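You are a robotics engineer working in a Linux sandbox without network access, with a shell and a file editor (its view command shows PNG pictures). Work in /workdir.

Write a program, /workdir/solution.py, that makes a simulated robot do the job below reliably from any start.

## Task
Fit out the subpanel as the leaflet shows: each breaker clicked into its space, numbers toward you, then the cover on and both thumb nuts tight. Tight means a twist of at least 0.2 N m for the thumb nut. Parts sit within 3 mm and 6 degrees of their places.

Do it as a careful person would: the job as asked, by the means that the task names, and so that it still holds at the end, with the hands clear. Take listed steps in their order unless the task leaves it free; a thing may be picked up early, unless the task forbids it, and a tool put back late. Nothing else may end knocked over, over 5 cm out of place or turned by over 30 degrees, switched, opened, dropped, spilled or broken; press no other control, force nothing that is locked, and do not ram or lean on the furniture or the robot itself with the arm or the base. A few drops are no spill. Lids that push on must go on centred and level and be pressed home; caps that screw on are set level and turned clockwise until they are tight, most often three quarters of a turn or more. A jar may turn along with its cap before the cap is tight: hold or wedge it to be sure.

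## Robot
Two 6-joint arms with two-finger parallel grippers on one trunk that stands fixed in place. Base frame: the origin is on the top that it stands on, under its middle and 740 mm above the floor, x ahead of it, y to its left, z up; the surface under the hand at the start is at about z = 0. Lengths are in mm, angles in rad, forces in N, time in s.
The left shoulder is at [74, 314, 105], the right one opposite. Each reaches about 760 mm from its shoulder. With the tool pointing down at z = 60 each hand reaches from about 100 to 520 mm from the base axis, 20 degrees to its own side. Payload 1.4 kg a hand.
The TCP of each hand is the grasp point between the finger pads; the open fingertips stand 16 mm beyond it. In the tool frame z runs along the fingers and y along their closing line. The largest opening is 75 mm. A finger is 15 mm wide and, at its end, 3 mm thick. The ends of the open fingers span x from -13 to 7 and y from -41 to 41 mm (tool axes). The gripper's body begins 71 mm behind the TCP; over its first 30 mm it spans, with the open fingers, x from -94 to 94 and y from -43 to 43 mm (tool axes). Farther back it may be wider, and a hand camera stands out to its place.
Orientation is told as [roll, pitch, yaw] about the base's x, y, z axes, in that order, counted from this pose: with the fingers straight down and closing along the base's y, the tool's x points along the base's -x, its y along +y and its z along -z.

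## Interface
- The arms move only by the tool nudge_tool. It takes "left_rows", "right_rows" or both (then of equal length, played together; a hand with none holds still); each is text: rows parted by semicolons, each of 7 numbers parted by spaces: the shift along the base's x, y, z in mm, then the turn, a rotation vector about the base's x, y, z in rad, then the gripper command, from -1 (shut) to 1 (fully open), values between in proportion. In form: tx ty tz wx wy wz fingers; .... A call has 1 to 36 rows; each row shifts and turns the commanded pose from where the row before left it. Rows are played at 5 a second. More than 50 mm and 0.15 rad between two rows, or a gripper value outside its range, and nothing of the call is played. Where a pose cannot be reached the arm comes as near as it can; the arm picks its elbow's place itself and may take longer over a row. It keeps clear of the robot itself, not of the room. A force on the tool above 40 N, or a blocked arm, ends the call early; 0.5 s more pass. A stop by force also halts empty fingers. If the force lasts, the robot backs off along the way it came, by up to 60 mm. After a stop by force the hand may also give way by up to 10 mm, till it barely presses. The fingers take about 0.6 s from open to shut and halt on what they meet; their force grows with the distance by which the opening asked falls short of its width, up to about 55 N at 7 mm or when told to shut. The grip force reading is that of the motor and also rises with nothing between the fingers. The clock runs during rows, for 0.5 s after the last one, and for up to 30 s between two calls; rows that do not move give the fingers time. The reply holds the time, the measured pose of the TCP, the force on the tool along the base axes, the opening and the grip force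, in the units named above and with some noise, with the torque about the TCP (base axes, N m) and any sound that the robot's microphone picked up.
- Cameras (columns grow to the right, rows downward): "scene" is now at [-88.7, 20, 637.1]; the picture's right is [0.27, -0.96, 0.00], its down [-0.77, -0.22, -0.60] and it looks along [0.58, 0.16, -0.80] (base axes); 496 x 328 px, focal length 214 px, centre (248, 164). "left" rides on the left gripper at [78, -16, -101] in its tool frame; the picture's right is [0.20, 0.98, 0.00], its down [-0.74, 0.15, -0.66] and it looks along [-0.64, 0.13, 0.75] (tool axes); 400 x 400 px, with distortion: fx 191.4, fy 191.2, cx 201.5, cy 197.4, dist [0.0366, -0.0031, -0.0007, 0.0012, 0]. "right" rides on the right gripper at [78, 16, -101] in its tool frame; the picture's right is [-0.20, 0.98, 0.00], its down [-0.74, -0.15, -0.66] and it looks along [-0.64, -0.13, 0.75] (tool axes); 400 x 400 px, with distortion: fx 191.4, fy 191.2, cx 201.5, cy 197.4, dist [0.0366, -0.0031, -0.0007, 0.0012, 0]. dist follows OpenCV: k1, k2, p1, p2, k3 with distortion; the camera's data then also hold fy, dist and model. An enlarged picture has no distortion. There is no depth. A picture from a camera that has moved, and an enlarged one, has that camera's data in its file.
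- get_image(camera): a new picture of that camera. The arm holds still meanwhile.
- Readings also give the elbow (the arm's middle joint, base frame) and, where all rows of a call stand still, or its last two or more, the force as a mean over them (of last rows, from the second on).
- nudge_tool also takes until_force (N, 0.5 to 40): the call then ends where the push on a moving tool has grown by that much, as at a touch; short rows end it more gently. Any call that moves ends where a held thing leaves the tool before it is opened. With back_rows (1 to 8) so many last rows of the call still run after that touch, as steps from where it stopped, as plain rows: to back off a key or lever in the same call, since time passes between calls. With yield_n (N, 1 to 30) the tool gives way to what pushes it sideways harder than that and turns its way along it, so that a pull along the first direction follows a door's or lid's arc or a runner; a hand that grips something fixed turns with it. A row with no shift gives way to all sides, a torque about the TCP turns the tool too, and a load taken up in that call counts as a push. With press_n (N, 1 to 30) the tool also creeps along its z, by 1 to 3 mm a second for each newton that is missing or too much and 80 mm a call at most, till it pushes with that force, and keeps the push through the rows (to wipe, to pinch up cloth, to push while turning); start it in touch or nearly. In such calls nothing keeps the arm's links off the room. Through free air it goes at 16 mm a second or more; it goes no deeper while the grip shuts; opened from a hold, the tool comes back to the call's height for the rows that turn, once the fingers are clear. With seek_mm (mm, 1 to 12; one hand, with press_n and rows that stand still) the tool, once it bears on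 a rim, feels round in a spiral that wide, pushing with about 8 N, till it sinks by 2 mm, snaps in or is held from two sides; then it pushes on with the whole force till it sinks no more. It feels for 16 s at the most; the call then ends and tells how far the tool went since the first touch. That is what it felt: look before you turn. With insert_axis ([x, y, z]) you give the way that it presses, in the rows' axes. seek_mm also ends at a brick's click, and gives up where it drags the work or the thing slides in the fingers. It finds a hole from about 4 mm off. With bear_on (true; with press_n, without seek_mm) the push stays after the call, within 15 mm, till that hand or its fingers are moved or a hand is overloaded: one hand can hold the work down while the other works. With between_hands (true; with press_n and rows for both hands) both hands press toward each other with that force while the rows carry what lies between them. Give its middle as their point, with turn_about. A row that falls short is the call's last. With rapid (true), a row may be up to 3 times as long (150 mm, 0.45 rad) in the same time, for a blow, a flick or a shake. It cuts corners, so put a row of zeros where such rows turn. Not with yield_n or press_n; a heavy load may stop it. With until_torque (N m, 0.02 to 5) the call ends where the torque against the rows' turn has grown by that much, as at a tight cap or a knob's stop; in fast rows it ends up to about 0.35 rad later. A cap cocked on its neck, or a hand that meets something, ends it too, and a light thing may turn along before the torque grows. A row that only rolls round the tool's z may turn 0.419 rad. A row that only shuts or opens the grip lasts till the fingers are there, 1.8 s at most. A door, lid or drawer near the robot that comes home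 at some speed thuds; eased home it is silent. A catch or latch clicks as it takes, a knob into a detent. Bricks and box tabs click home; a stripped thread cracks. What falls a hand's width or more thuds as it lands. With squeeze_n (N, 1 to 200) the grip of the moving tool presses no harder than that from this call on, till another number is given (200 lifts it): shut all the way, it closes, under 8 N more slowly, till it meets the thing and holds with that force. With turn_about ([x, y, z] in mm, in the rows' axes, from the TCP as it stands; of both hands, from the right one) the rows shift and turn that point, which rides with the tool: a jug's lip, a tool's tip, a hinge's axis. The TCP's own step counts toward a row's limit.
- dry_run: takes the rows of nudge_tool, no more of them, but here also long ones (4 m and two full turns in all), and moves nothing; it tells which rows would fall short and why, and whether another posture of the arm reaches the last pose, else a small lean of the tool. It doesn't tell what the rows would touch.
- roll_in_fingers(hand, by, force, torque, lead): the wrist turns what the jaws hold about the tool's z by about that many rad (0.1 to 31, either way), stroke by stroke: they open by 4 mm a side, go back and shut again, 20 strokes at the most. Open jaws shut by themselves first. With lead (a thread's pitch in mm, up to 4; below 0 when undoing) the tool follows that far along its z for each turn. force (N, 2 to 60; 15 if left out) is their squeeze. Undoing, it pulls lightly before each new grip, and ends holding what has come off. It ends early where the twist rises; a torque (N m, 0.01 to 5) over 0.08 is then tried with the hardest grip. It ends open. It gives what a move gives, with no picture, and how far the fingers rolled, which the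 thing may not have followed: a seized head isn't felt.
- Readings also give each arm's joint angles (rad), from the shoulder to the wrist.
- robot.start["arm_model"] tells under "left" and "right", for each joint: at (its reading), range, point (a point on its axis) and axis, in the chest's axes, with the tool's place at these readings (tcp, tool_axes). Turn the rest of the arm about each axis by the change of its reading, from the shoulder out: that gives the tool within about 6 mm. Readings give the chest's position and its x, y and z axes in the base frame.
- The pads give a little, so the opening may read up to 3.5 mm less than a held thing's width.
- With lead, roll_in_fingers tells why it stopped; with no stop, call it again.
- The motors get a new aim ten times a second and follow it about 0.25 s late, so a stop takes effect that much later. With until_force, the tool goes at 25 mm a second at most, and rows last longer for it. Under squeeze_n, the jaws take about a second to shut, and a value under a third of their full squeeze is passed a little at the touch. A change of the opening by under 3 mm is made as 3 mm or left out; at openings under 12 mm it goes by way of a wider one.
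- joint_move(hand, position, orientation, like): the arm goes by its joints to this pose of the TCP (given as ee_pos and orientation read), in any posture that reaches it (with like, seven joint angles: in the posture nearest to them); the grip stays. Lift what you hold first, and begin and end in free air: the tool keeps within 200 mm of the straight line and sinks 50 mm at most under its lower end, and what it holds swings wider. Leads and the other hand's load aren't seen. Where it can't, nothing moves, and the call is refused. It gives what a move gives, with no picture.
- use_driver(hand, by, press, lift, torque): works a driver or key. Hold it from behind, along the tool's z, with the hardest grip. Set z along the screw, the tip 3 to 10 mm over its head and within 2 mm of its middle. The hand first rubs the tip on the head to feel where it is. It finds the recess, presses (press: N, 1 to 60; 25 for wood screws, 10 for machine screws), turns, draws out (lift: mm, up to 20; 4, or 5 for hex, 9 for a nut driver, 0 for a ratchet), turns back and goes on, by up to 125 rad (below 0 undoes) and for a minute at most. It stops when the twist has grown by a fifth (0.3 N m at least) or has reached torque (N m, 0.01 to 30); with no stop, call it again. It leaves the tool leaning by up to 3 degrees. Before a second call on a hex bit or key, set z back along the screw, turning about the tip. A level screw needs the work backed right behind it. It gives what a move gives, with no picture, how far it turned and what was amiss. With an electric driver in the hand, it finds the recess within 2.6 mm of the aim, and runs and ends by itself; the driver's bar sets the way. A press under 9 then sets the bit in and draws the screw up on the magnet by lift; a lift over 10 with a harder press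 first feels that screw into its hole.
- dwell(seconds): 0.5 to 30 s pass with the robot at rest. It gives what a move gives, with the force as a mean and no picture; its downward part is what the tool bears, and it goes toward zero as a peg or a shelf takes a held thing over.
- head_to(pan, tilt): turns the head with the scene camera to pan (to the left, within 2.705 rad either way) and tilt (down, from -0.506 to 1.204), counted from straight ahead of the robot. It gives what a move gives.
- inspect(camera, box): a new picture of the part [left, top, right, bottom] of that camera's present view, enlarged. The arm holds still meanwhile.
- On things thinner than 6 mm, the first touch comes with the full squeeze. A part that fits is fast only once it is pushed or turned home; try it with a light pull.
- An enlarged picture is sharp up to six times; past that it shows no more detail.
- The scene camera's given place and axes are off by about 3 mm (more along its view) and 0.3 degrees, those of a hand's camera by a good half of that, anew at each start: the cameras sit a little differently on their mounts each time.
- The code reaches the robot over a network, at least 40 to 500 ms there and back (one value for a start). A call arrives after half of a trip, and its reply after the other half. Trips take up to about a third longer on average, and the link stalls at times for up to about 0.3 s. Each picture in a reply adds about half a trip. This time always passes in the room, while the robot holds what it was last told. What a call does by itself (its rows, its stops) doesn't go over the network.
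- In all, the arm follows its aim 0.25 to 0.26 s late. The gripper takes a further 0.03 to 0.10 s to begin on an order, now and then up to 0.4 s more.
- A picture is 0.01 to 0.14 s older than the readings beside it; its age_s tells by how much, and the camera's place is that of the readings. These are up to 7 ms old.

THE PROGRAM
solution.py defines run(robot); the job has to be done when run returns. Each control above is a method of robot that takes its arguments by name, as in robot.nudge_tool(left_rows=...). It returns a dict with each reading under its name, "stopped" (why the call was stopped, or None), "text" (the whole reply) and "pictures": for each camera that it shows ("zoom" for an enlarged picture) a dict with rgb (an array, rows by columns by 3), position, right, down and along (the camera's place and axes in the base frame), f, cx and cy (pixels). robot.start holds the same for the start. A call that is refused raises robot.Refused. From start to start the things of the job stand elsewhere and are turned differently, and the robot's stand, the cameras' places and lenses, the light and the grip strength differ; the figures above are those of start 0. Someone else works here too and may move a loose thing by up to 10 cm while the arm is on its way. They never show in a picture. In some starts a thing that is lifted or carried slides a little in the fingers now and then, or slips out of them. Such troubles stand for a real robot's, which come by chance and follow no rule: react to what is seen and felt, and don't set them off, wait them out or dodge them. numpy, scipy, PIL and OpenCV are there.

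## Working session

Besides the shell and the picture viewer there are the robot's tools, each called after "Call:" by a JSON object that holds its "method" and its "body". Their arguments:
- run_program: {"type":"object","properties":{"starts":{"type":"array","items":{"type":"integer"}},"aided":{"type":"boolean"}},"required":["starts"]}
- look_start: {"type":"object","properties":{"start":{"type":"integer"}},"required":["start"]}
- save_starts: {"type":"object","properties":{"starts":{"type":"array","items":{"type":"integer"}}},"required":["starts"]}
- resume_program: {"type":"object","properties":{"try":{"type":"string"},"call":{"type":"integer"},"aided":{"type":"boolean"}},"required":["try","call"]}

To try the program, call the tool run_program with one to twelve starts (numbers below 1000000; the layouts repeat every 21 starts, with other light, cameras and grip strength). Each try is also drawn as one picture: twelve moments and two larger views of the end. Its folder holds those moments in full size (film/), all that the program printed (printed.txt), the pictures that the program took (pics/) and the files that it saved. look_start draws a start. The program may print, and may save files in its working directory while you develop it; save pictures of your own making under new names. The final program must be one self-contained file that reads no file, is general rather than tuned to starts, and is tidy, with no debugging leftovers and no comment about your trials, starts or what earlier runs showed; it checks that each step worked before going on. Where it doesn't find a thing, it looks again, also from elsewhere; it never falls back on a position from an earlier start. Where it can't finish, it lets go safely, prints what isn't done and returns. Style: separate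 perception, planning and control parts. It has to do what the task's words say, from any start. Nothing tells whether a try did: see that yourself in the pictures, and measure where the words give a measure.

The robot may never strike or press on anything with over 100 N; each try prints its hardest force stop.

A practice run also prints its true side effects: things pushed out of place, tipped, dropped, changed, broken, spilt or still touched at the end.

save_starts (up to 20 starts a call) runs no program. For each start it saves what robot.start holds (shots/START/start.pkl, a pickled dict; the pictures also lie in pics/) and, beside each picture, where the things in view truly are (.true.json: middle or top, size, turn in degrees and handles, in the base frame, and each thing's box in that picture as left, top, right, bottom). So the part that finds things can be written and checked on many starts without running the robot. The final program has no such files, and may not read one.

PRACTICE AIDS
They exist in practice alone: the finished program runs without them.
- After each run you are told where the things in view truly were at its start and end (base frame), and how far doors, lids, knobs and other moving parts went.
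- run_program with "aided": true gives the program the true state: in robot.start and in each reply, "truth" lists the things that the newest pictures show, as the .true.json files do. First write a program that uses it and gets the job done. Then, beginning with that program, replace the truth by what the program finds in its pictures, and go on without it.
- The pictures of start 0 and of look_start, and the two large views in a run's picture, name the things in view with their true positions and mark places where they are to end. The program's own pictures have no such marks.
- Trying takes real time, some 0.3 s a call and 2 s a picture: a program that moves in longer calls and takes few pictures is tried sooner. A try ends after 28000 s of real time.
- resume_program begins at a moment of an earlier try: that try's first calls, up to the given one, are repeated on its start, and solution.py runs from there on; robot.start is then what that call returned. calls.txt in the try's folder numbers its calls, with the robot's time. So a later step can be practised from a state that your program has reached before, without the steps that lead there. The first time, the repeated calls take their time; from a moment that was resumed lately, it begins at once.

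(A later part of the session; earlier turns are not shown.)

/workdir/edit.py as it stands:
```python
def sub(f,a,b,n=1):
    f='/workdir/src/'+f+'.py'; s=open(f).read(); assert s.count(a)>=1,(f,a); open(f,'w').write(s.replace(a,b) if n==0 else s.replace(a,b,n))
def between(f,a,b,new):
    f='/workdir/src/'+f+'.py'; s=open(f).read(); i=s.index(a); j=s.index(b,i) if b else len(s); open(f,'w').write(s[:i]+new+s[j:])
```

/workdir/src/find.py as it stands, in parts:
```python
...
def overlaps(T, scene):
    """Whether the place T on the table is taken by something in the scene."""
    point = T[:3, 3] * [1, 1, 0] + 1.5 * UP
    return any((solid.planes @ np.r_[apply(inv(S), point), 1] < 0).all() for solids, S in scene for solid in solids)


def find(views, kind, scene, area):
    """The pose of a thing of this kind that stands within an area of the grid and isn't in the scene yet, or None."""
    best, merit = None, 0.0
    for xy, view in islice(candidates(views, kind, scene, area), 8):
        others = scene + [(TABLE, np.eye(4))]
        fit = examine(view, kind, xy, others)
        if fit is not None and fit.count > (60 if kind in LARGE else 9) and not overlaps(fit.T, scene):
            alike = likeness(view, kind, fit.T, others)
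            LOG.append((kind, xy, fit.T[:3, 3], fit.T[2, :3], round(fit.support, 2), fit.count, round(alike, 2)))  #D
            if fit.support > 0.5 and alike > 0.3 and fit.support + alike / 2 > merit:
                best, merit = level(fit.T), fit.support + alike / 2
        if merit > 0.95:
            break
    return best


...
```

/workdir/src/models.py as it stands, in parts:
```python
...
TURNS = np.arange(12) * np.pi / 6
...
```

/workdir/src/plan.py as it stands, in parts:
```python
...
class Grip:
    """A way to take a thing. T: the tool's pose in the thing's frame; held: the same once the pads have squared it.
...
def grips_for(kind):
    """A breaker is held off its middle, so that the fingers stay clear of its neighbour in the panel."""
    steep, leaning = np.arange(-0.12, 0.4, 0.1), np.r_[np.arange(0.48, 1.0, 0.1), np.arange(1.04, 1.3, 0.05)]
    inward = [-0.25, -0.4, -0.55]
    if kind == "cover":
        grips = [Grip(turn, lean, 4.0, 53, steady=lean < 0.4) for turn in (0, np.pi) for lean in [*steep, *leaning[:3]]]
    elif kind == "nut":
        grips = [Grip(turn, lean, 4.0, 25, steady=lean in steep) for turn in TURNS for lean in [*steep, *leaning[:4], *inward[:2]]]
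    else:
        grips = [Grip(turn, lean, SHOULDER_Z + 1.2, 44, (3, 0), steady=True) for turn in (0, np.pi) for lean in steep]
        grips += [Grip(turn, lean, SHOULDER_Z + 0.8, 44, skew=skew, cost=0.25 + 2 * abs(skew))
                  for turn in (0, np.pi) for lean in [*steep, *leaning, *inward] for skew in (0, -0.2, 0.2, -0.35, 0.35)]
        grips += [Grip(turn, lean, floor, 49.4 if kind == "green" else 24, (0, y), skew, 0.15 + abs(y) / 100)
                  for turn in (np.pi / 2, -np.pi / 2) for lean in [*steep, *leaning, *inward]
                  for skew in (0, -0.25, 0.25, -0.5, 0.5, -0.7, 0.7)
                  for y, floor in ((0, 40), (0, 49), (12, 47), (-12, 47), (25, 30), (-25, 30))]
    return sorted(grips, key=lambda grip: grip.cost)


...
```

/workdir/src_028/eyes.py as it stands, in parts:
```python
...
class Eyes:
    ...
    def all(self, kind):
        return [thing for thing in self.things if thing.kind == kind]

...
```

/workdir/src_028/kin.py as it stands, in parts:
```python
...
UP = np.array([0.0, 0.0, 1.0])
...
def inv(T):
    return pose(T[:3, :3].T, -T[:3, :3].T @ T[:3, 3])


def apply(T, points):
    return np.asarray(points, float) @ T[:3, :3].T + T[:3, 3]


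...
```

```bash
cd /workdir && cat > /tmp/e.py <<'EOF'
import sys; sys.path.insert(0,'/workdir')
from edit import *
sub('plan','''        grips = [Grip(turn, lean, 4.0, 25, steady=lean in steep) for turn in TURNS for lean in [*steep, *leaning[:4], *inward[:2]]]''',
'''        grips = [Grip(turn, lean, 4.0, 25, steady=True) for turn in TURNS for lean in steep]
        grips += [Grip(turn, lean, 4.0, 25, cost=0.3) for turn in np.arange(48) * np.pi / 24 for lean in [*steep[::2], *leaning[:5], *inward]]''')
between('find','    point = T[:3, 3] * [1, 1, 0] + 1.5 * UP','def find(views','''    points = [(*T[:2, 3], z) for z in (1.5, 8)]
    return any((np.c_[apply(inv(S), points), [1, 1]] @ solid.planes.T < 0).all(1).any() for solids, S in scene for solid in solids)


''')
EOF
python3 /tmp/e.py; sed -n '/=== the yellow/,$p' runs/028_start14/printed.txt | cut -c1-330 | head -60; grep found runs/028_start14/printed.txt; ls runs/028_start14/*.pkl; ls *.py
```

```text
=== the yellow breaker in space 7  t=431
move yellow A1.0 [136.  86.   0.] 
   REPLY {'right hand out of reach, approached as far as the arm can': 'row 20 (row 20: the arm would meet the other arm; short by 12.0 mm and 0.017 rad)'}
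Trouble with the yellow breaker in space 7: the arm was stopped.
=== the yellow breaker in space 7  t=441
move yellow A1.1 [136.  86.   0.] 
   REPLY {'right hand out of reach, approached as far as the arm can': 'row 10 (row 10: the arm would meet the other arm; short by 4.0 mm and 0.017 rad)'}
   joint_move refused
Trouble with the yellow breaker in space 7: the arm was stopped.
=== the yellow breaker in space 7  t=448
move yellow A1.1s0.2 [136.  86.   0.] 
look yellow 0.69 196 True [ 5.9 -0.2  5.8  0.4  0.1 -0.5]
   turned 0.56
move yellow A1.0s0.2 [136.  86.   0.] 
   REPLY {'right hand out of reach, approached as far as the arm can': 'row 3 (row 3: the arm would meet the other arm; short by 4.0 mm and 0.017 rad)'}
Trouble with the yellow breaker in space 7: the arm was stopped.
=== the yellow breaker in space 7  t=459
Trouble with the yellow breaker in space 7: the yellow is out of reach.
=== the yellow breaker in space 7  t=464
move yellow A0.9 [136.  86.   0.] 
look yellow 0.75 338 True [-1.3 -1.9  4.9  0.3  0.4  0. ]
   turned 0.67
move yellow A0.9 [136.  86.   0.] 
   REPLY {'right hand out of reach, approached as far as the arm can': 'row 2 (row 2: the arm would meet the other arm; short by 13.0 mm and 0.017 rad)'}
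Trouble with the yellow breaker in space 7: the arm was stopped.
=== the yellow breaker in space 7  t=474
move yellow A1.0 [136.  86.   0.] 
look yellow 0.72 311 True [-0.6  2.4  8.5  0.6  0.5 -0.5]
   turned 0.63
move yellow A1.0 [136.  86.   0.] 
   REPLY {'right hand out of reach, approached as far as the arm can': 'row 1 (row 1: the arm would meet the other arm; short by 13.0 mm and 0.017 rad)'}
   joint_move refused
Trouble with the yellow breaker in space 7: the arm was stopped.
=== the yellow breaker in space 7  t=483
move yellow A1.0s0.2 [136.  86.   0.] 
look yellow 0.71 230 True [1.6 0.3 5.9 0.5 0.1 0.1]
   turned 0.57
move yellow A1.0s0.2 [136.  86.   0.] 
   REPLY {'right hand out of reach, approached as far as the arm can': 'row 5 (row 5: the arm would meet the other arm; short by 6.0 mm and 0.0 rad)'}
Trouble with the yellow breaker in space 7: the arm was stopped.
=== clearing the hand  t=495
Not done: the yellow breaker in space 7, the blue breaker in space 8, the cover, the first thumb nut, the second thumb nut.
found panel [ 345. -173.] -97 
found leaflet [ 659. -357.] -98 
found cover [484. 183.] -80 
found red [ 256. -376.] 77 
found blue [ 249. -593.] -116 
found blue [231. 219.] -88 
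found yellow [170. 281.] -56 
found nut [ 359. -407.] -21 
found nut [ 505. -297.] 12 
found green [ 254. -449.] -115 
found white [246. 142.] -54 
found blue [ 308. -483.] -62 [-1.  0.  0.]
found red [165.  -4.] -95 
runs/028_start14/state_step1_30.pkl
runs/028_start14/state_step2_65.pkl
runs/028_start14/state_step3_97.pkl
runs/028_start14/state_step4_168.pkl
runs/028_start14/state_step5_205.pkl
runs/028_start14/state_step6_265.pkl
ba.py
cal.py
dev.py
drop.py
edit.py
exp.py
exp0.py
kin0.py
mont.py
pm.py
sol_023.py
solution.py
t1.py
t10.py
t11.py
t12.py
t13.py
t14.py
t15.py
t16.py
t2.py
t3.py
t4.py
t5.py
t6.py
t7.py
t8.py
t9.py
```

```bash
cd /workdir && ls && wc -l src/*.py
```

```text
allm.pkl
ba.py
build.sh
cal.py
dev.py
drop.py
edit.py
exp.py
exp0.py
kin0.py
mont.py
pics
pm.py
pp.pkl
probe_res.pkl
runs
shots
show.sh
sol_023.py
solution.py
src
src_023
src_028
start0
t1.py
t10.py
t11.py
t12.py
t13.py
t14.py
t15.py
t16.py
t2.py
t3.py
t4.py
t5.py
t6.py
t7.py
t8.py
t9.py
   216 src/arm.py
    52 src/cam.py
    26 src/dbg.py
   215 src/eyes.py
   147 src/fallen.py
   186 src/find.py
   275 src/fit.py
    54 src/harness.py
   573 src/job.py
   117 src/kin.py
   122 src/models.py
   390 src/plan.py
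  2373 total
```

```bash
cd /workdir && cat build.sh && cat src/plan.py
```

```text
#!/bin/bash
# ./build.sh [state.pkl] [exp.py]
cd /workdir; cat src/kin.py src/dbg.py src/cam.py src/fit.py src/models.py src/find.py src/fallen.py src/eyes.py src/plan.py src/arm.py src/job.py src/harness.py > solution.py
for f in "$@"; do case $f in *.pkl) echo "RESUME = '$(base64 -w0 $f)'" >> solution.py;; *) cat $f >> solution.py;; esac; done
python3 -c "import solution"



def breaker_hulls(colour):
    w = 24.8 if colour == "green" else 12.2
    return [box((-w, w), (-38, 38), (0, SHOULDER_Z), None), box((-w, w), (-22, 22), (SHOULDER_Z, 71), None)]


def panel_hulls():
    hulls = [box((-155, 155), (-107, 107), (0, 18), None), box((-135, 135), (-95, 95), (18, SEAT_Z), None),
             box((-90, 90), (12, 24), (18, 43), None), box((-115, 50), (66, 76), (18, 34), None)]
    for s in (-1, 1):
        hulls += [box((s * 132, s * 135), (-95, 95), (18, RIM_Z), None), box((-135, 135), (s * 92, s * 95), (18, RIM_Z), None),
                  box((-108, 108), (s * 39, s * 42), (18, 37), None)]
    return hulls + [box((x - r, x + r), (y - r, y + r), (18, z), None) for x, y in STUDS for r, z in ((8, RIM_Z), (3, STUD_Z))]


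HULLS = {"panel": panel_hulls(),
         "cover": [box((-135, 135), (-95, 95), (0, 3), None), box((-106, 106), (-27, 27), (3, 21), None)],
         "nut": [cylinder(0, 0, 13, (0, 16), None, 8)],
         "leaflet": [Solid([(x, y, z) for x in (-212, 212) for y, z in ((-97, 0), (110, 0), (50, 267), (60, 267))], None)],
         **{colour: breaker_hulls(colour) for colour in PAINT}}
FINGERTIP = np.array([(-7, 0, 17.5), (5, 0, 17.5), (7, 0, 5), (-13, 0, 5)])
PAD = np.array([-1.0, 0.0, 10.0])


def load_balls(kind):
    """Balls (x, y, z, radius) that stand for a carried thing, in its own frame."""
    if kind == "cover":
        return np.array([(x, y, 1.5, 1.5) for x in np.linspace(-135, 135, 12) for y in np.linspace(-95, 95, 9)])
    if kind == "nut":
        return np.array([(x, y, 5, 5) for x in (-7, 7) for y in (-7, 7)])
    w = 19 if kind == "green" else 6
    return np.array([(x, y, z, 6) for x in (-w, 0, w) for y in (-33, -11, 11, 33) for z in (6, 23, 40)])


def hand_balls(gap, camera):
    """Balls (x, y, z, radius) that cover the gripper and its camera, in the tool frame."""
    finger = [(3, 2, 14, 2.5), (-5, 2, 14, 2.5), (4, 3, 5, 3.5), (-10, 3, 5, 4), (2, 4, -8, 5), (-17, 5, -8, 6),
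              (0, 7, -24, 8), (-26, 8, -24, 9), (-3, 10, -42, 11), (-25, 10, -42, 11), (-46, 10, -42, 11)]
    finger += [(x, 13, -62, 14) for x in (-6, -31, -56, -81)]
    balls = [(x, s * (gap / 2 + y), z, r) for x, y, z, r in finger for s in (-1, 1)]
    balls += [(x, y, -87, 18) for x in (-77, -44, -11) for y in (-27, 0, 27)]
    balls += [(-44, 0, z, 33) for z in (-115, -145)]
    balls += [(*(camera + [6, 0, -8]), 17.5)] + [(x, camera[1] * x / 84, x / 5 - 128, 7) for x in (5, 25, 45, 62)]
    return np.array(balls, float)


class Grip:
    """A way to take a thing. T: the tool's pose in the thing's frame; held: the same once the pads have squared it.
    The fingertips reach down to the floor at a place of a frame in the thing. With steady grips it may be fitted."""

    def __init__(self, turn, lean, floor, width, at=(0.0, 0.0), skew=0.0, cost=0.0, steady=False, frame=np.eye(4)):
        R = rot(UP * turn) @ rot([0, lean, 0]) @ np.diag([1.0, -1.0, -1.0])
        pad = np.array([*at, floor - ((FINGERTIP - PAD) @ R[2]).min()])
        self.held = frame @ pose(R, pad - R @ PAD)
        self.T = frame @ pose(rot(UP * skew), pad) @ pose(R, -R @ PAD)
        self.width, self.opening = width, min(width + 22 + 70 * abs(skew), FULL_GAP)
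        self.cost, self.steady = cost + abs(lean - 0.14) + abs(skew), steady


def grips_for(kind):
    """A breaker is held off its middle, so that the fingers stay clear of its neighbour in the panel."""
    steep, leaning = np.arange(-0.12, 0.4, 0.1), np.r_[np.arange(0.48, 1.0, 0.1), np.arange(1.04, 1.3, 0.05)]
    inward = [-0.25, -0.4, -0.55]
    if kind == "cover":
        grips = [Grip(turn, lean, 4.0, 53, steady=lean < 0.4) for turn in (0, np.pi) for lean in [*steep, *leaning[:3]]]
    elif kind == "nut":
        grips = [Grip(turn, lean, 4.0, 25, steady=True) for turn in TURNS for lean in steep]
        grips += [Grip(turn, lean, 4.0, 25, cost=0.3) for turn in np.arange(48) * np.pi / 24 for lean in [*steep[::2], *leaning[:5], *inward]]
    else:
        grips = [Grip(turn, lean, SHOULDER_Z + 1.2, 44, (3, 0), steady=True) for turn in (0, np.pi) for lean in steep]
        grips += [Grip(turn, lean, SHOULDER_Z + 0.8, 44, skew=skew, cost=0.25 + 2 * abs(skew))
                  for turn in (0, np.pi) for lean in [*steep, *leaning, *inward] for skew in (0, -0.2, 0.2, -0.35, 0.35)]
        grips += [Grip(turn, lean, floor, 49.4 if kind == "green" else 24, (0, y), skew, 0.15 + abs(y) / 100)
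                  for turn in (np.pi / 2, -np.pi / 2) for lean in [*steep, *leaning, *inward]
                  for skew in (0, -0.25, 0.25, -0.5, 0.5, -0.7, 0.7)
                  for y, floor in ((0, 40), (0, 49), (12, 47), (-12, 47), (25, 30), (-25, 30))]
    return sorted(grips, key=lambda grip: grip.cost)


def loose_grips_for(kind):
    """Grips from all round each pair of parallel faces, for a thing that has toppled or leans on something."""
    across, upward = rot(UP * np.pi / 2), rot([np.pi / 2, 0, 0])
    if kind == "cover":
        faces = [(np.eye(3), (x, 0, 12), 53, abs(x) / 100) for x in (0, -40, 40)]
    elif kind == "nut":
        faces = [(rot(UP * turn), (0, 0, z), 25, 0) for turn in TURNS[:6] for z in (3.5, 8.5, 12)]
    else:
        xs, width = ((0, -14, 14), 49.4) if kind == "green" else ((0, -4, 4), 24)
        faces = [(np.eye(3), (x, 0, z), 44, (z - 55) / 40) for x in xs for z in (56, 59, 62)]
        faces += [(across, (0, y, z), width, 0) for y, z in ((0, 30), (0, 46), (0, 14), (22, 14), (-22, 14), (22, 32), (-22, 32))]
        faces += [(upward, (x, y, SHOULDER_Z / 2), SHOULDER_Z, 0.3) for x in xs for y in (-34, 34)]
    return [Grip(turn, 0, -7.5, width, cost=cost, frame=pose(R @ rot([0, angle, 0]), pad))
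            for R, pad, width, cost in faces for angle in np.arange(-15, 17) * np.pi / 16 for turn in (0, np.pi)]


def backing(tool):
    """The way by which the open fingers come away from a thing: upward, but square to their closing line."""
    return unit(UP - tool[2, 1] * tool[:3, 1])


def backed(tool, distance):
    return pose(None, distance * backing(tool)) @ tool


def handy(tool):
    """Whether a tool pose points down enough, with its fingers closing level enough, to be worth trying."""
    return tool[2, 2] < -0.4 and abs(tool[2, 1]) < 0.8


def dragged(T, point, way, length):
    """The poses that the cover passes when this point of it is drawn along a way (a unit vector)."""
    gyration, step, poses = 88.0, 10.0, [T]
    while len(poses) <= length / step:
        lever = T[:2, :2] @ point
        turn = step * (lever[0] * way[1] - lever[1] * way[0]) / (gyration ** 2 + lever @ lever)
        turned = flat_pose(0, 0, yaw_of(T) + turn)
        T = pose(turned[:3, :3], np.r_[T[:2, 3] + lever + step * way - turned[:2, :2] @ point, 0])
        poses.append(T)
    return np.array(poses)


GRIPS = {kind: grips_for(kind) for kind in ("cover", "nut", *PAINT)}
LOOSE_GRIPS = {kind: loose_grips_for(kind) for kind in GRIPS}
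TWISTING = [Grip(0, lean, 5.0, 25) for lean in (0.24, 0.34, 0.12, 0.44, 0.0)]


class Obstacles:
    """The convex solids of a scene, for telling distances quickly."""

    def __init__(self, scene):
        planes = [solid.planes @ inv(T) for solids, T in scene for solid in solids]
        self.planes, self.starts = np.concatenate(planes), np.cumsum([0] + [len(p) for p in planes[:-1]])

    def apart(self, points):
        """About how far each point is from the nearest solid; never more than it truly is."""
        return np.maximum.reduceat(points @ self.planes[:, :3].T + self.planes[:, 3], self.starts, axis=-1).min(-1)


class Planner:
    """Grips, free spots and free ways for one arm among the things on the table."""

    def __init__(self, arm, idle, things):
        self.arm, self.things = arm, things
        p = arm.kin.points
        wrist = apply(arm.kin.tool, arm.kin.wrist)
        self.arm_balls = [(2, np.array([(*(p[2] + (p[3] - p[2]) * s), 38) for s in (0.2, 0.4, 0.6, 0.8, 1)])),
                          (3, np.array([(*wrist, 42), (*(wrist + (p[4] - wrist) * 1.4), 36)]))]
        ends = [*idle.kin.chain(idle.q)[0][1:4], *apply(idle.pose(), [idle.kin.wrist, (-20, 0, -50)])]
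        berth = [capsule(a, b, radius) for a, b, radius in zip(ends, ends[1:], (55, 70, 80, 125))]
        self.fixed = [(MAST + berth, np.eye(4))] + [(FOOT + [capsule(0 * UP, 105 * UP, radius)], pose(None, each.kin.base))
                                                    for each, radius in ((arm, 72), (idle, 80))]
        self.table = None

    def obstacles(self, ignore=()):
        return Obstacles(self.fixed + [(HULLS[thing.kind], thing.T) for thing in self.things if thing not in ignore])

    def clearance(self, path, gap, obstacles, load=None, tips=True, table=True):
        """For each set of link angles, the least distance from the arm, hand and load to anything."""
        arm, q = self.arm, np.atleast_2d(path)
        links, tool = pose(None, arm.errors[6:9]) @ arm.kin.links(q + arm.errors[:6]), arm.pose(q)
        hand = hand_balls(gap, arm.camera[:3, 3])
        groups = [(tool, hand if tips else hand[hand[:, 2] < -15])] + [(links[:, j], b) for j, b in self.arm_balls]
        if load is not None:
            groups.append((tool @ load[1], load_balls(load[0])))
        centres = [b[:, :3] @ T[:, :3, :3].transpose(0, 2, 1) + T[:, None, :3, 3] for T, b in groups]
        shoulder, elbow = (links[:, None, 1, :3] @ np.r_[point, 1] for point in arm.kin.points[1:3])
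        along = ((centres[0] - shoulder) * (elbow - shoulder)).sum(-1, keepdims=True) / arm.kin.upper ** 2
        upper_arm = np.linalg.norm(centres[0] - shoulder - along.clip(0, 1) * (elbow - shoulder), axis=-1) - 42
        centres, radii = np.concatenate(centres, 1), np.concatenate([b[:, 3] for _, b in groups])
        apart = np.minimum(obstacles.apart(centres), centres[..., 2] if table else np.inf)
        return np.minimum((apart - radii).min(1), (upper_arm - groups[0][1][:, 3]).min(1))

    def reach(self, T, most=1.3):
        """Link angles for the tool pose, leaning outward as little as its reach demands."""
        out = unit((T[:3, 3] - self.arm.kin.base) * [1, 1, 0])
        for lean in np.arange(0, most + 0.01, 0.04):
            q, margin = self.arm.solve(pose(rot(np.cross(out, UP) * lean) @ T[:3, :3], T[:3, 3]))
            if margin > 0.04:
                return q
        return None

    def above(self, T, height):
        """The tool pose from which to come down to T: higher by so much, and drawn in or leant as its reach demands."""
        out = unit((T[:3, 3] - self.arm.kin.base) * [1, 1, 0])
        for lean, back in ((0, 0), (0, 0.3), (0.1, 0), (0.2, 0), (0.1, 0.5), (0.3, 0.3)):
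            raised = pose(rot(np.cross(out, UP) * lean) @ T[:3, :3], T[:3, 3] + height * (backing(T) - back * out))
            if self.arm.solve(raised)[1] > 0.04:
                return raised
        return None

    def allows(self, tool, gap, obstacles, rise=15.0, room=6.0):
        """Whether the hand can be at this pose, and come away from there."""
        path = []
        for up in np.linspace(0, rise, 2 + (rise > 30)):
            q, margin = self.arm.solve(backed(tool, up))
            if margin < 0.05:
                return False
            path.append(q)
        return (self.clearance(path, gap, obstacles, tips=False).min() > room
                and self.clearance(path, gap, obstacles).min() > 0 and self.above(tool, 55) is not None)

    def own_room(self, kind, T, grip):
        """The least distance between the open hand and the thing at T itself on the way into a grip."""
        balls, own = hand_balls(grip.opening, self.arm.camera[:3, 3]), Obstacles([(HULLS[kind], T)])
        return min((own.apart(apply(backed(T @ grip.T, up), balls[:, :3])) - balls[:, 3]).min() for up in (0, 12, 28))

    def takes(self, kind, T, grips, obstacles, room=6.0, rise=15.0):
        """Those of the grips that the hand can take on a thing that lies at T."""
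        return (grip for grip in grips if handy(T @ grip.T) or upright(T)
                if self.allows(T @ grip.T, grip.opening, obstacles, rise, room) and self.own_room(kind, T, grip) > -0.5)

    def picks(self, thing, obstacles, grips=None):
        """The grips that the hand can take on a thing where it is, but for those like one that has failed on it."""
        def fresh(grips):
            return (grip for grip in grips
                    if all(np.linalg.norm(twist_between(grip.T, old.T)[3:]) > 0.15 for old in thing.failed))

        def awkwardness(grip):
            tool = thing.T @ grip.T
            room = min(self.clearance(self.arm.solve(tool)[0], grip.opening, obstacles)[0], self.own_room(thing.kind, thing.T, grip))
            return grip.cost + 0.6 * np.hypot(*tool[:2, 2]) + 0.6 * abs(tool[2, 1]) + max(grip.T[2, 2] + 0.6, 0) - 0.12 * min(room, 5)

        kind, rise = thing.kind, 35.0 if thing.propped else 15.0
        if upright(thing.T):
            yield from self.takes(kind, thing.T, fresh(GRIPS[kind] if grips is None else grips), obstacles, rise=rise)
        if grips is None and (thing.propped or not upright(thing.T)):
            loose = fresh(grip for grip in LOOSE_GRIPS[kind] if handy(thing.T @ grip.T))
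            yield from sorted(self.takes(kind, thing.T, loose, obstacles, rise=rise), key=awkwardness)

    def on_table(self, xy):
        """How far points lie inside the table's outline."""
        return -(xy @ self.table[:, :2].T + self.table[:, 2]).max(-1)

    def spots(self, thing, goal_yaw, rest):
        """Free poses on the table to which a thing could be moved, the handiest first."""
        xy, base, yaw = GRID[::7, ::7].reshape(-1, 2), self.arm.kin.base[:2], yaw_of(thing.T)
        xy = xy[(self.on_table(xy) > (110 if thing.kind == "cover" else 70)) & (np.linalg.norm(xy - base, axis=1) < 620)]
        places = np.c_[xy, np.zeros(len(xy))]
        remote = np.linalg.norm(xy - thing.T[:2, 3], axis=1) + 2 * np.abs(np.linalg.norm(xy - base, axis=1) - 380)
        obstacles, balls, found = self.obstacles([thing]), load_balls(thing.kind), []
        for turn in yaw + np.r_[wrap(goal_yaw - yaw) * np.array([0, 0.5, 1]), -0.5, 0.5] if upright(thing.T) else TURNS:
            T = flat_pose(0, 0, turn) @ rest
            rooms = (obstacles.apart(apply(T, balls[:, :3]) + places[:, None]) - balls[:, 3]).min(1)
            costs = remote + 60 * abs(wrap(goal_yaw - turn)) * upright(rest) - 4 * np.minimum(rooms, 55)
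            found += [(cost, pose(None, place) @ T) for cost, place, room in zip(costs, places, rooms) if room > 20]
        return [T for _, T in sorted(found, key=lambda spot: spot[0])]

    def spot_for(self, thing, holds, grips, goal_yaw, suits=lambda T: True):
        """One of the holds (grip, tool pose on the thing) and a spot to put the thing: upright, where one of the
        grips can follow, or else so that it can be stood up from there."""
        obstacles, kind = self.obstacles([thing]), thing.kind
        for rest in RESTS[kind][:1 if upright(thing.T) else None]:
            level_holds = [(grip, held) for grip, held in holds if abs((rest @ held)[2, 1]) < 0.2 and (rest @ held)[2, 2] < -0.25][:6]
            following = grips if upright(rest) else [
                grip for grip in LOOSE_GRIPS[kind] if grip.T[2, 2] < -0.45 and (rest @ grip.T)[2, 2] < -0.6
                and abs((rest @ grip.T)[2, 1]) < 0.1 and self.own_room(kind, rest, grip) > 1][:12]
            for T in self.spots(thing, goal_yaw, rest)[:700] if level_holds and following else ():
                grip = next((g for g, held in level_holds if self.allows(T @ held, g.opening, obstacles, room=8)), None)
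                if grip and suits(T) and next(self.takes(kind, T, following, obstacles, 14), None):
                    return grip, T
        return None

    def goal_grips(self, thing, goal):
        """The grips with which a thing can be set at its goal."""
        obstacles = self.obstacles([thing])
        goals = [goal @ flat_pose(0, 0, turn) for turn in (TURNS if thing.kind == "nut" else [0])]
        return [grip for grip in GRIPS[thing.kind]
                if grip.steady and any(self.allows(T @ grip.T, grip.opening, obstacles, 25, 3) for T in goals)]

    def stroke(self, nut, seat, held, gap):
        """The longest clockwise turn that the tool can give a nut round its seat: the nut's poses along it."""
        obstacles, runs = self.obstacles([nut]), [[]]
        poses = [seat @ flat_pose(0, 0, turn) for turn in np.arange(0, 2 * np.pi, 0.1)]
        for T, (q, margin) in sorted(((T, self.arm.solve(T @ held)) for T in poses), key=lambda step: self.arm.roll(step[1][0])):
            if margin > 0.04 and abs(q[5]) < 1.8 and self.clearance(q, gap, obstacles, tips=False)[0] > 5:
                runs[-1].append(T)
            else:
                runs.append([])
        return max(runs, key=len)

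    def staging(self, thing, goal_grips, goal_yaw, suits=lambda T: True):
        """A grip and a spot that bring a thing a step nearer to being taken with one of the goal grips."""
        grips = list(islice(self.picks(thing, self.obstacles([thing])), 6 if upright(thing.T) else 60))
        following = goal_grips if upright(thing.T) else GRIPS[thing.kind][:60]
        return self.spot_for(thing, [(grip, grip.held) for grip in grips], following, goal_yaw, suits)

    def next_move(self, thing, goal):
        """What to take next, with which grip, and where to put it down on the way (None: carry it to its goal)."""
        grips = self.goal_grips(thing, goal)
        direct = upright(thing.T) and next(self.picks(thing, self.obstacles([thing]), grips), None)
        if direct:
            return thing, direct, None
        staged = self.staging(thing, grips, yaw_of(goal))
        if staged:
            return thing, *staged
        loose = [other for other in self.things if other.kind in GRIPS and not other.fitted]
        for grip in islice(self.picks(thing, self.obstacles(loose)), 3):
            def clear_of(kind, T):
                return self.allows(thing.T @ grip.T, grip.opening, Obstacles([(HULLS[kind], T)]))

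            def well_clear_of(kind, T):
                q = self.arm.solve(thing.T @ grip.T)[0]
                return self.clearance(q, grip.opening, Obstacles([(HULLS[kind], T)]), table=False)[0] > 30
            for other in loose:
                if other is not thing and not clear_of(other.kind, other.T):
                    steady = [g for g in GRIPS[other.kind] if g.steady]
                    staged = self.staging(other, steady, yaw_of(goal), lambda T: well_clear_of(other.kind, T))
                    if staged:
                        return other, *staged
        return None

    def fingertip_poses(self, point):
        """Tool poses, steepest first, that put the shut fingers' tip on a point."""
        out = point - self.arm.kin.base
        for lean in np.arange(0.1, 1.15, 0.1):
            for roll in (0, 0.8, -0.8, 1.2, -1.2, 1.5, -1.5, 1.8, -1.8):
                R = rot(UP * np.arctan2(out[1], out[0])) @ rot([0, -lean, 0]) @ TOOL_DOWN @ rot(UP * roll)
                yield pose(R, point - R @ FINGERTIP[(FINGERTIP @ R[2]).argmin()])

    def drag_for(self, cover):
        """A tool pose with its fingertips in the cover's slot, and the shift that best draws the cover within reach."""
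        obstacles, base = self.obstacles([cover]), self.arm.kin.base
        own, balls = Obstacles([(SOLIDS["cover"], cover.T)]), hand_balls(0, self.arm.camera[:3, 3])
        least = balls[:, 3] + np.where(balls[:, 2] < -50, 8, -4)
        rim = np.array([(x, y, 2) for x, y, _, _ in load_balls("cover") if abs(x) > 134 or abs(y) > 94])
        at_first = obstacles.apart(apply(cover.T, rim)).min()
        wrists = np.array([apply(Grip(turn, 0.3, 4.0, 53).T, self.arm.kin.wrist) for turn in (0, np.pi)])
        haven, options = (self.spots(cover, yaw_of(cover.T), np.eye(4)) or [pose(None, base)])[0], []
        for x in (-70, -50, -25, 0, 25, 50, 70):
            tools = [T for y in (0, -9, 9) for T in self.fingertip_poses(apply(cover.T, [x, y, 3.5]))
                     if (own.apart(apply(T, balls[:, :3])) > least).all() and self.allows(T, 0, obstacles, room=10)]
            tools = sorted(tools, key=lambda T: T[2, 2])[:8]
            for angle in np.arange(24) * np.pi / 12 if tools else ():
                way = np.array([np.cos(angle), np.sin(angle)])
                paths = np.array([dragged(cover.T, np.array([x + slide, 0]), way, 220) for slide in np.sign(x) * np.array([5, 25])])
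                room = obstacles.apart(rim @ paths[..., :3, :3].swapaxes(-1, -2) + paths[..., None, :3, 3]).min((0, 2))
                fine = (room >= np.minimum(16, at_first - 1 + np.arange(len(room)))) & (self.on_table(paths[0, :, :2, 3]) > 80)
                for n in range(4, len(room) if fine.all() else fine.argmin(), 2):
                    far = np.linalg.norm((apply(paths[0, n], wrists) - base)[:, :2], axis=1).min()
                    far = max(far, 400) + 0.5 * np.linalg.norm((paths[0, n] - haven)[:2, 3])
                    options.append((far - 0.7 * min(room[n], 60) + 0.5 * n + 150 * tools[0][2, 2], tools, np.r_[way * (10 * n + 10), 0]))
        for _, tools, shift in sorted(options, key=lambda option: option[0]):
            for T in tools:
                if all(self.allows(pose(None, shift * s) @ T, 0, obstacles, room=10) for s in (1, 0.75, 0.5, 0.25)):
                    return T, shift
        return None

    def route(self, start, goal, gap, load=None, ignore=(), room=22.0):
        """Link angles to pass through from start to goal, keeping room round the arm. None: no way found."""
        obstacles, limits = self.obstacles(ignore), self.arm.kin.limits
        ends = np.array([start, goal])
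        at_ends = self.clearance(ends, gap, obstacles, load)
        lever = np.array([400, 450, 350, 240, 200, 120])

        def free(a, b):
            path = np.linspace(a, b, int(np.linalg.norm((b - a) * lever) / 14) + 2)
            away = np.linalg.norm((path[:, None] - ends) * lever, axis=2)
            needed = np.minimum(room, (at_ends - 1 + 0.12 * away).min(1))
            return (self.clearance(path, gap, obstacles, load) >= needed).all()

        def lifted(q):
            T = self.arm.pose(q)
            inward = unit((self.arm.kin.base - T[:3, 3]) * [1, 1, 0])
            found = [self.reach(pose(None, UP * up + inward * back) @ T)
                     for back in (0, 70, 140) for up in (40, 90, 150, 220)]
            return [q] + [v for v in found if v is not None and free(q, v)]

        def length(path):
            return np.linalg.norm(np.diff(path, axis=0) * lever, axis=1).sum()

        if free(start, goal):
            return [goal]
        firsts, lasts = lifted(start), lifted(goal)
        for a, b in sorted(((a, b) for a in firsts for b in lasts), key=lambda v: length([start, *v, goal])):
            if free(a, b):
                return [v for v in (a, b) if v is not start and v is not goal] + [goal]
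        random, ways = np.random.default_rng(0), []
        for _ in range(150):
            via = start + (goal - start) * random.uniform() + random.normal(size=6) * [0.15, 0.4, 0.4, 0.4, 0.3, 0.3]
            via = np.clip(via - [0, 0.3, 0, 0, 0, 0], limits[:, 0] + 0.1, limits[:, 1] - 0.1)
            if self.arm.solve(self.arm.pose(via))[1] > 0.05:
                a = next((v for v in firsts if free(v, via)), None)
                b = None if a is None else next((v for v in lasts if free(via, v)), None)
                if b is not None:
                    ways.append([v for v in (a, via, b) if v is not start and v is not goal] + [goal])
            if len(ways) > 3:
                break
        return min(ways, key=lambda way: length([start] + way), default=None)
```

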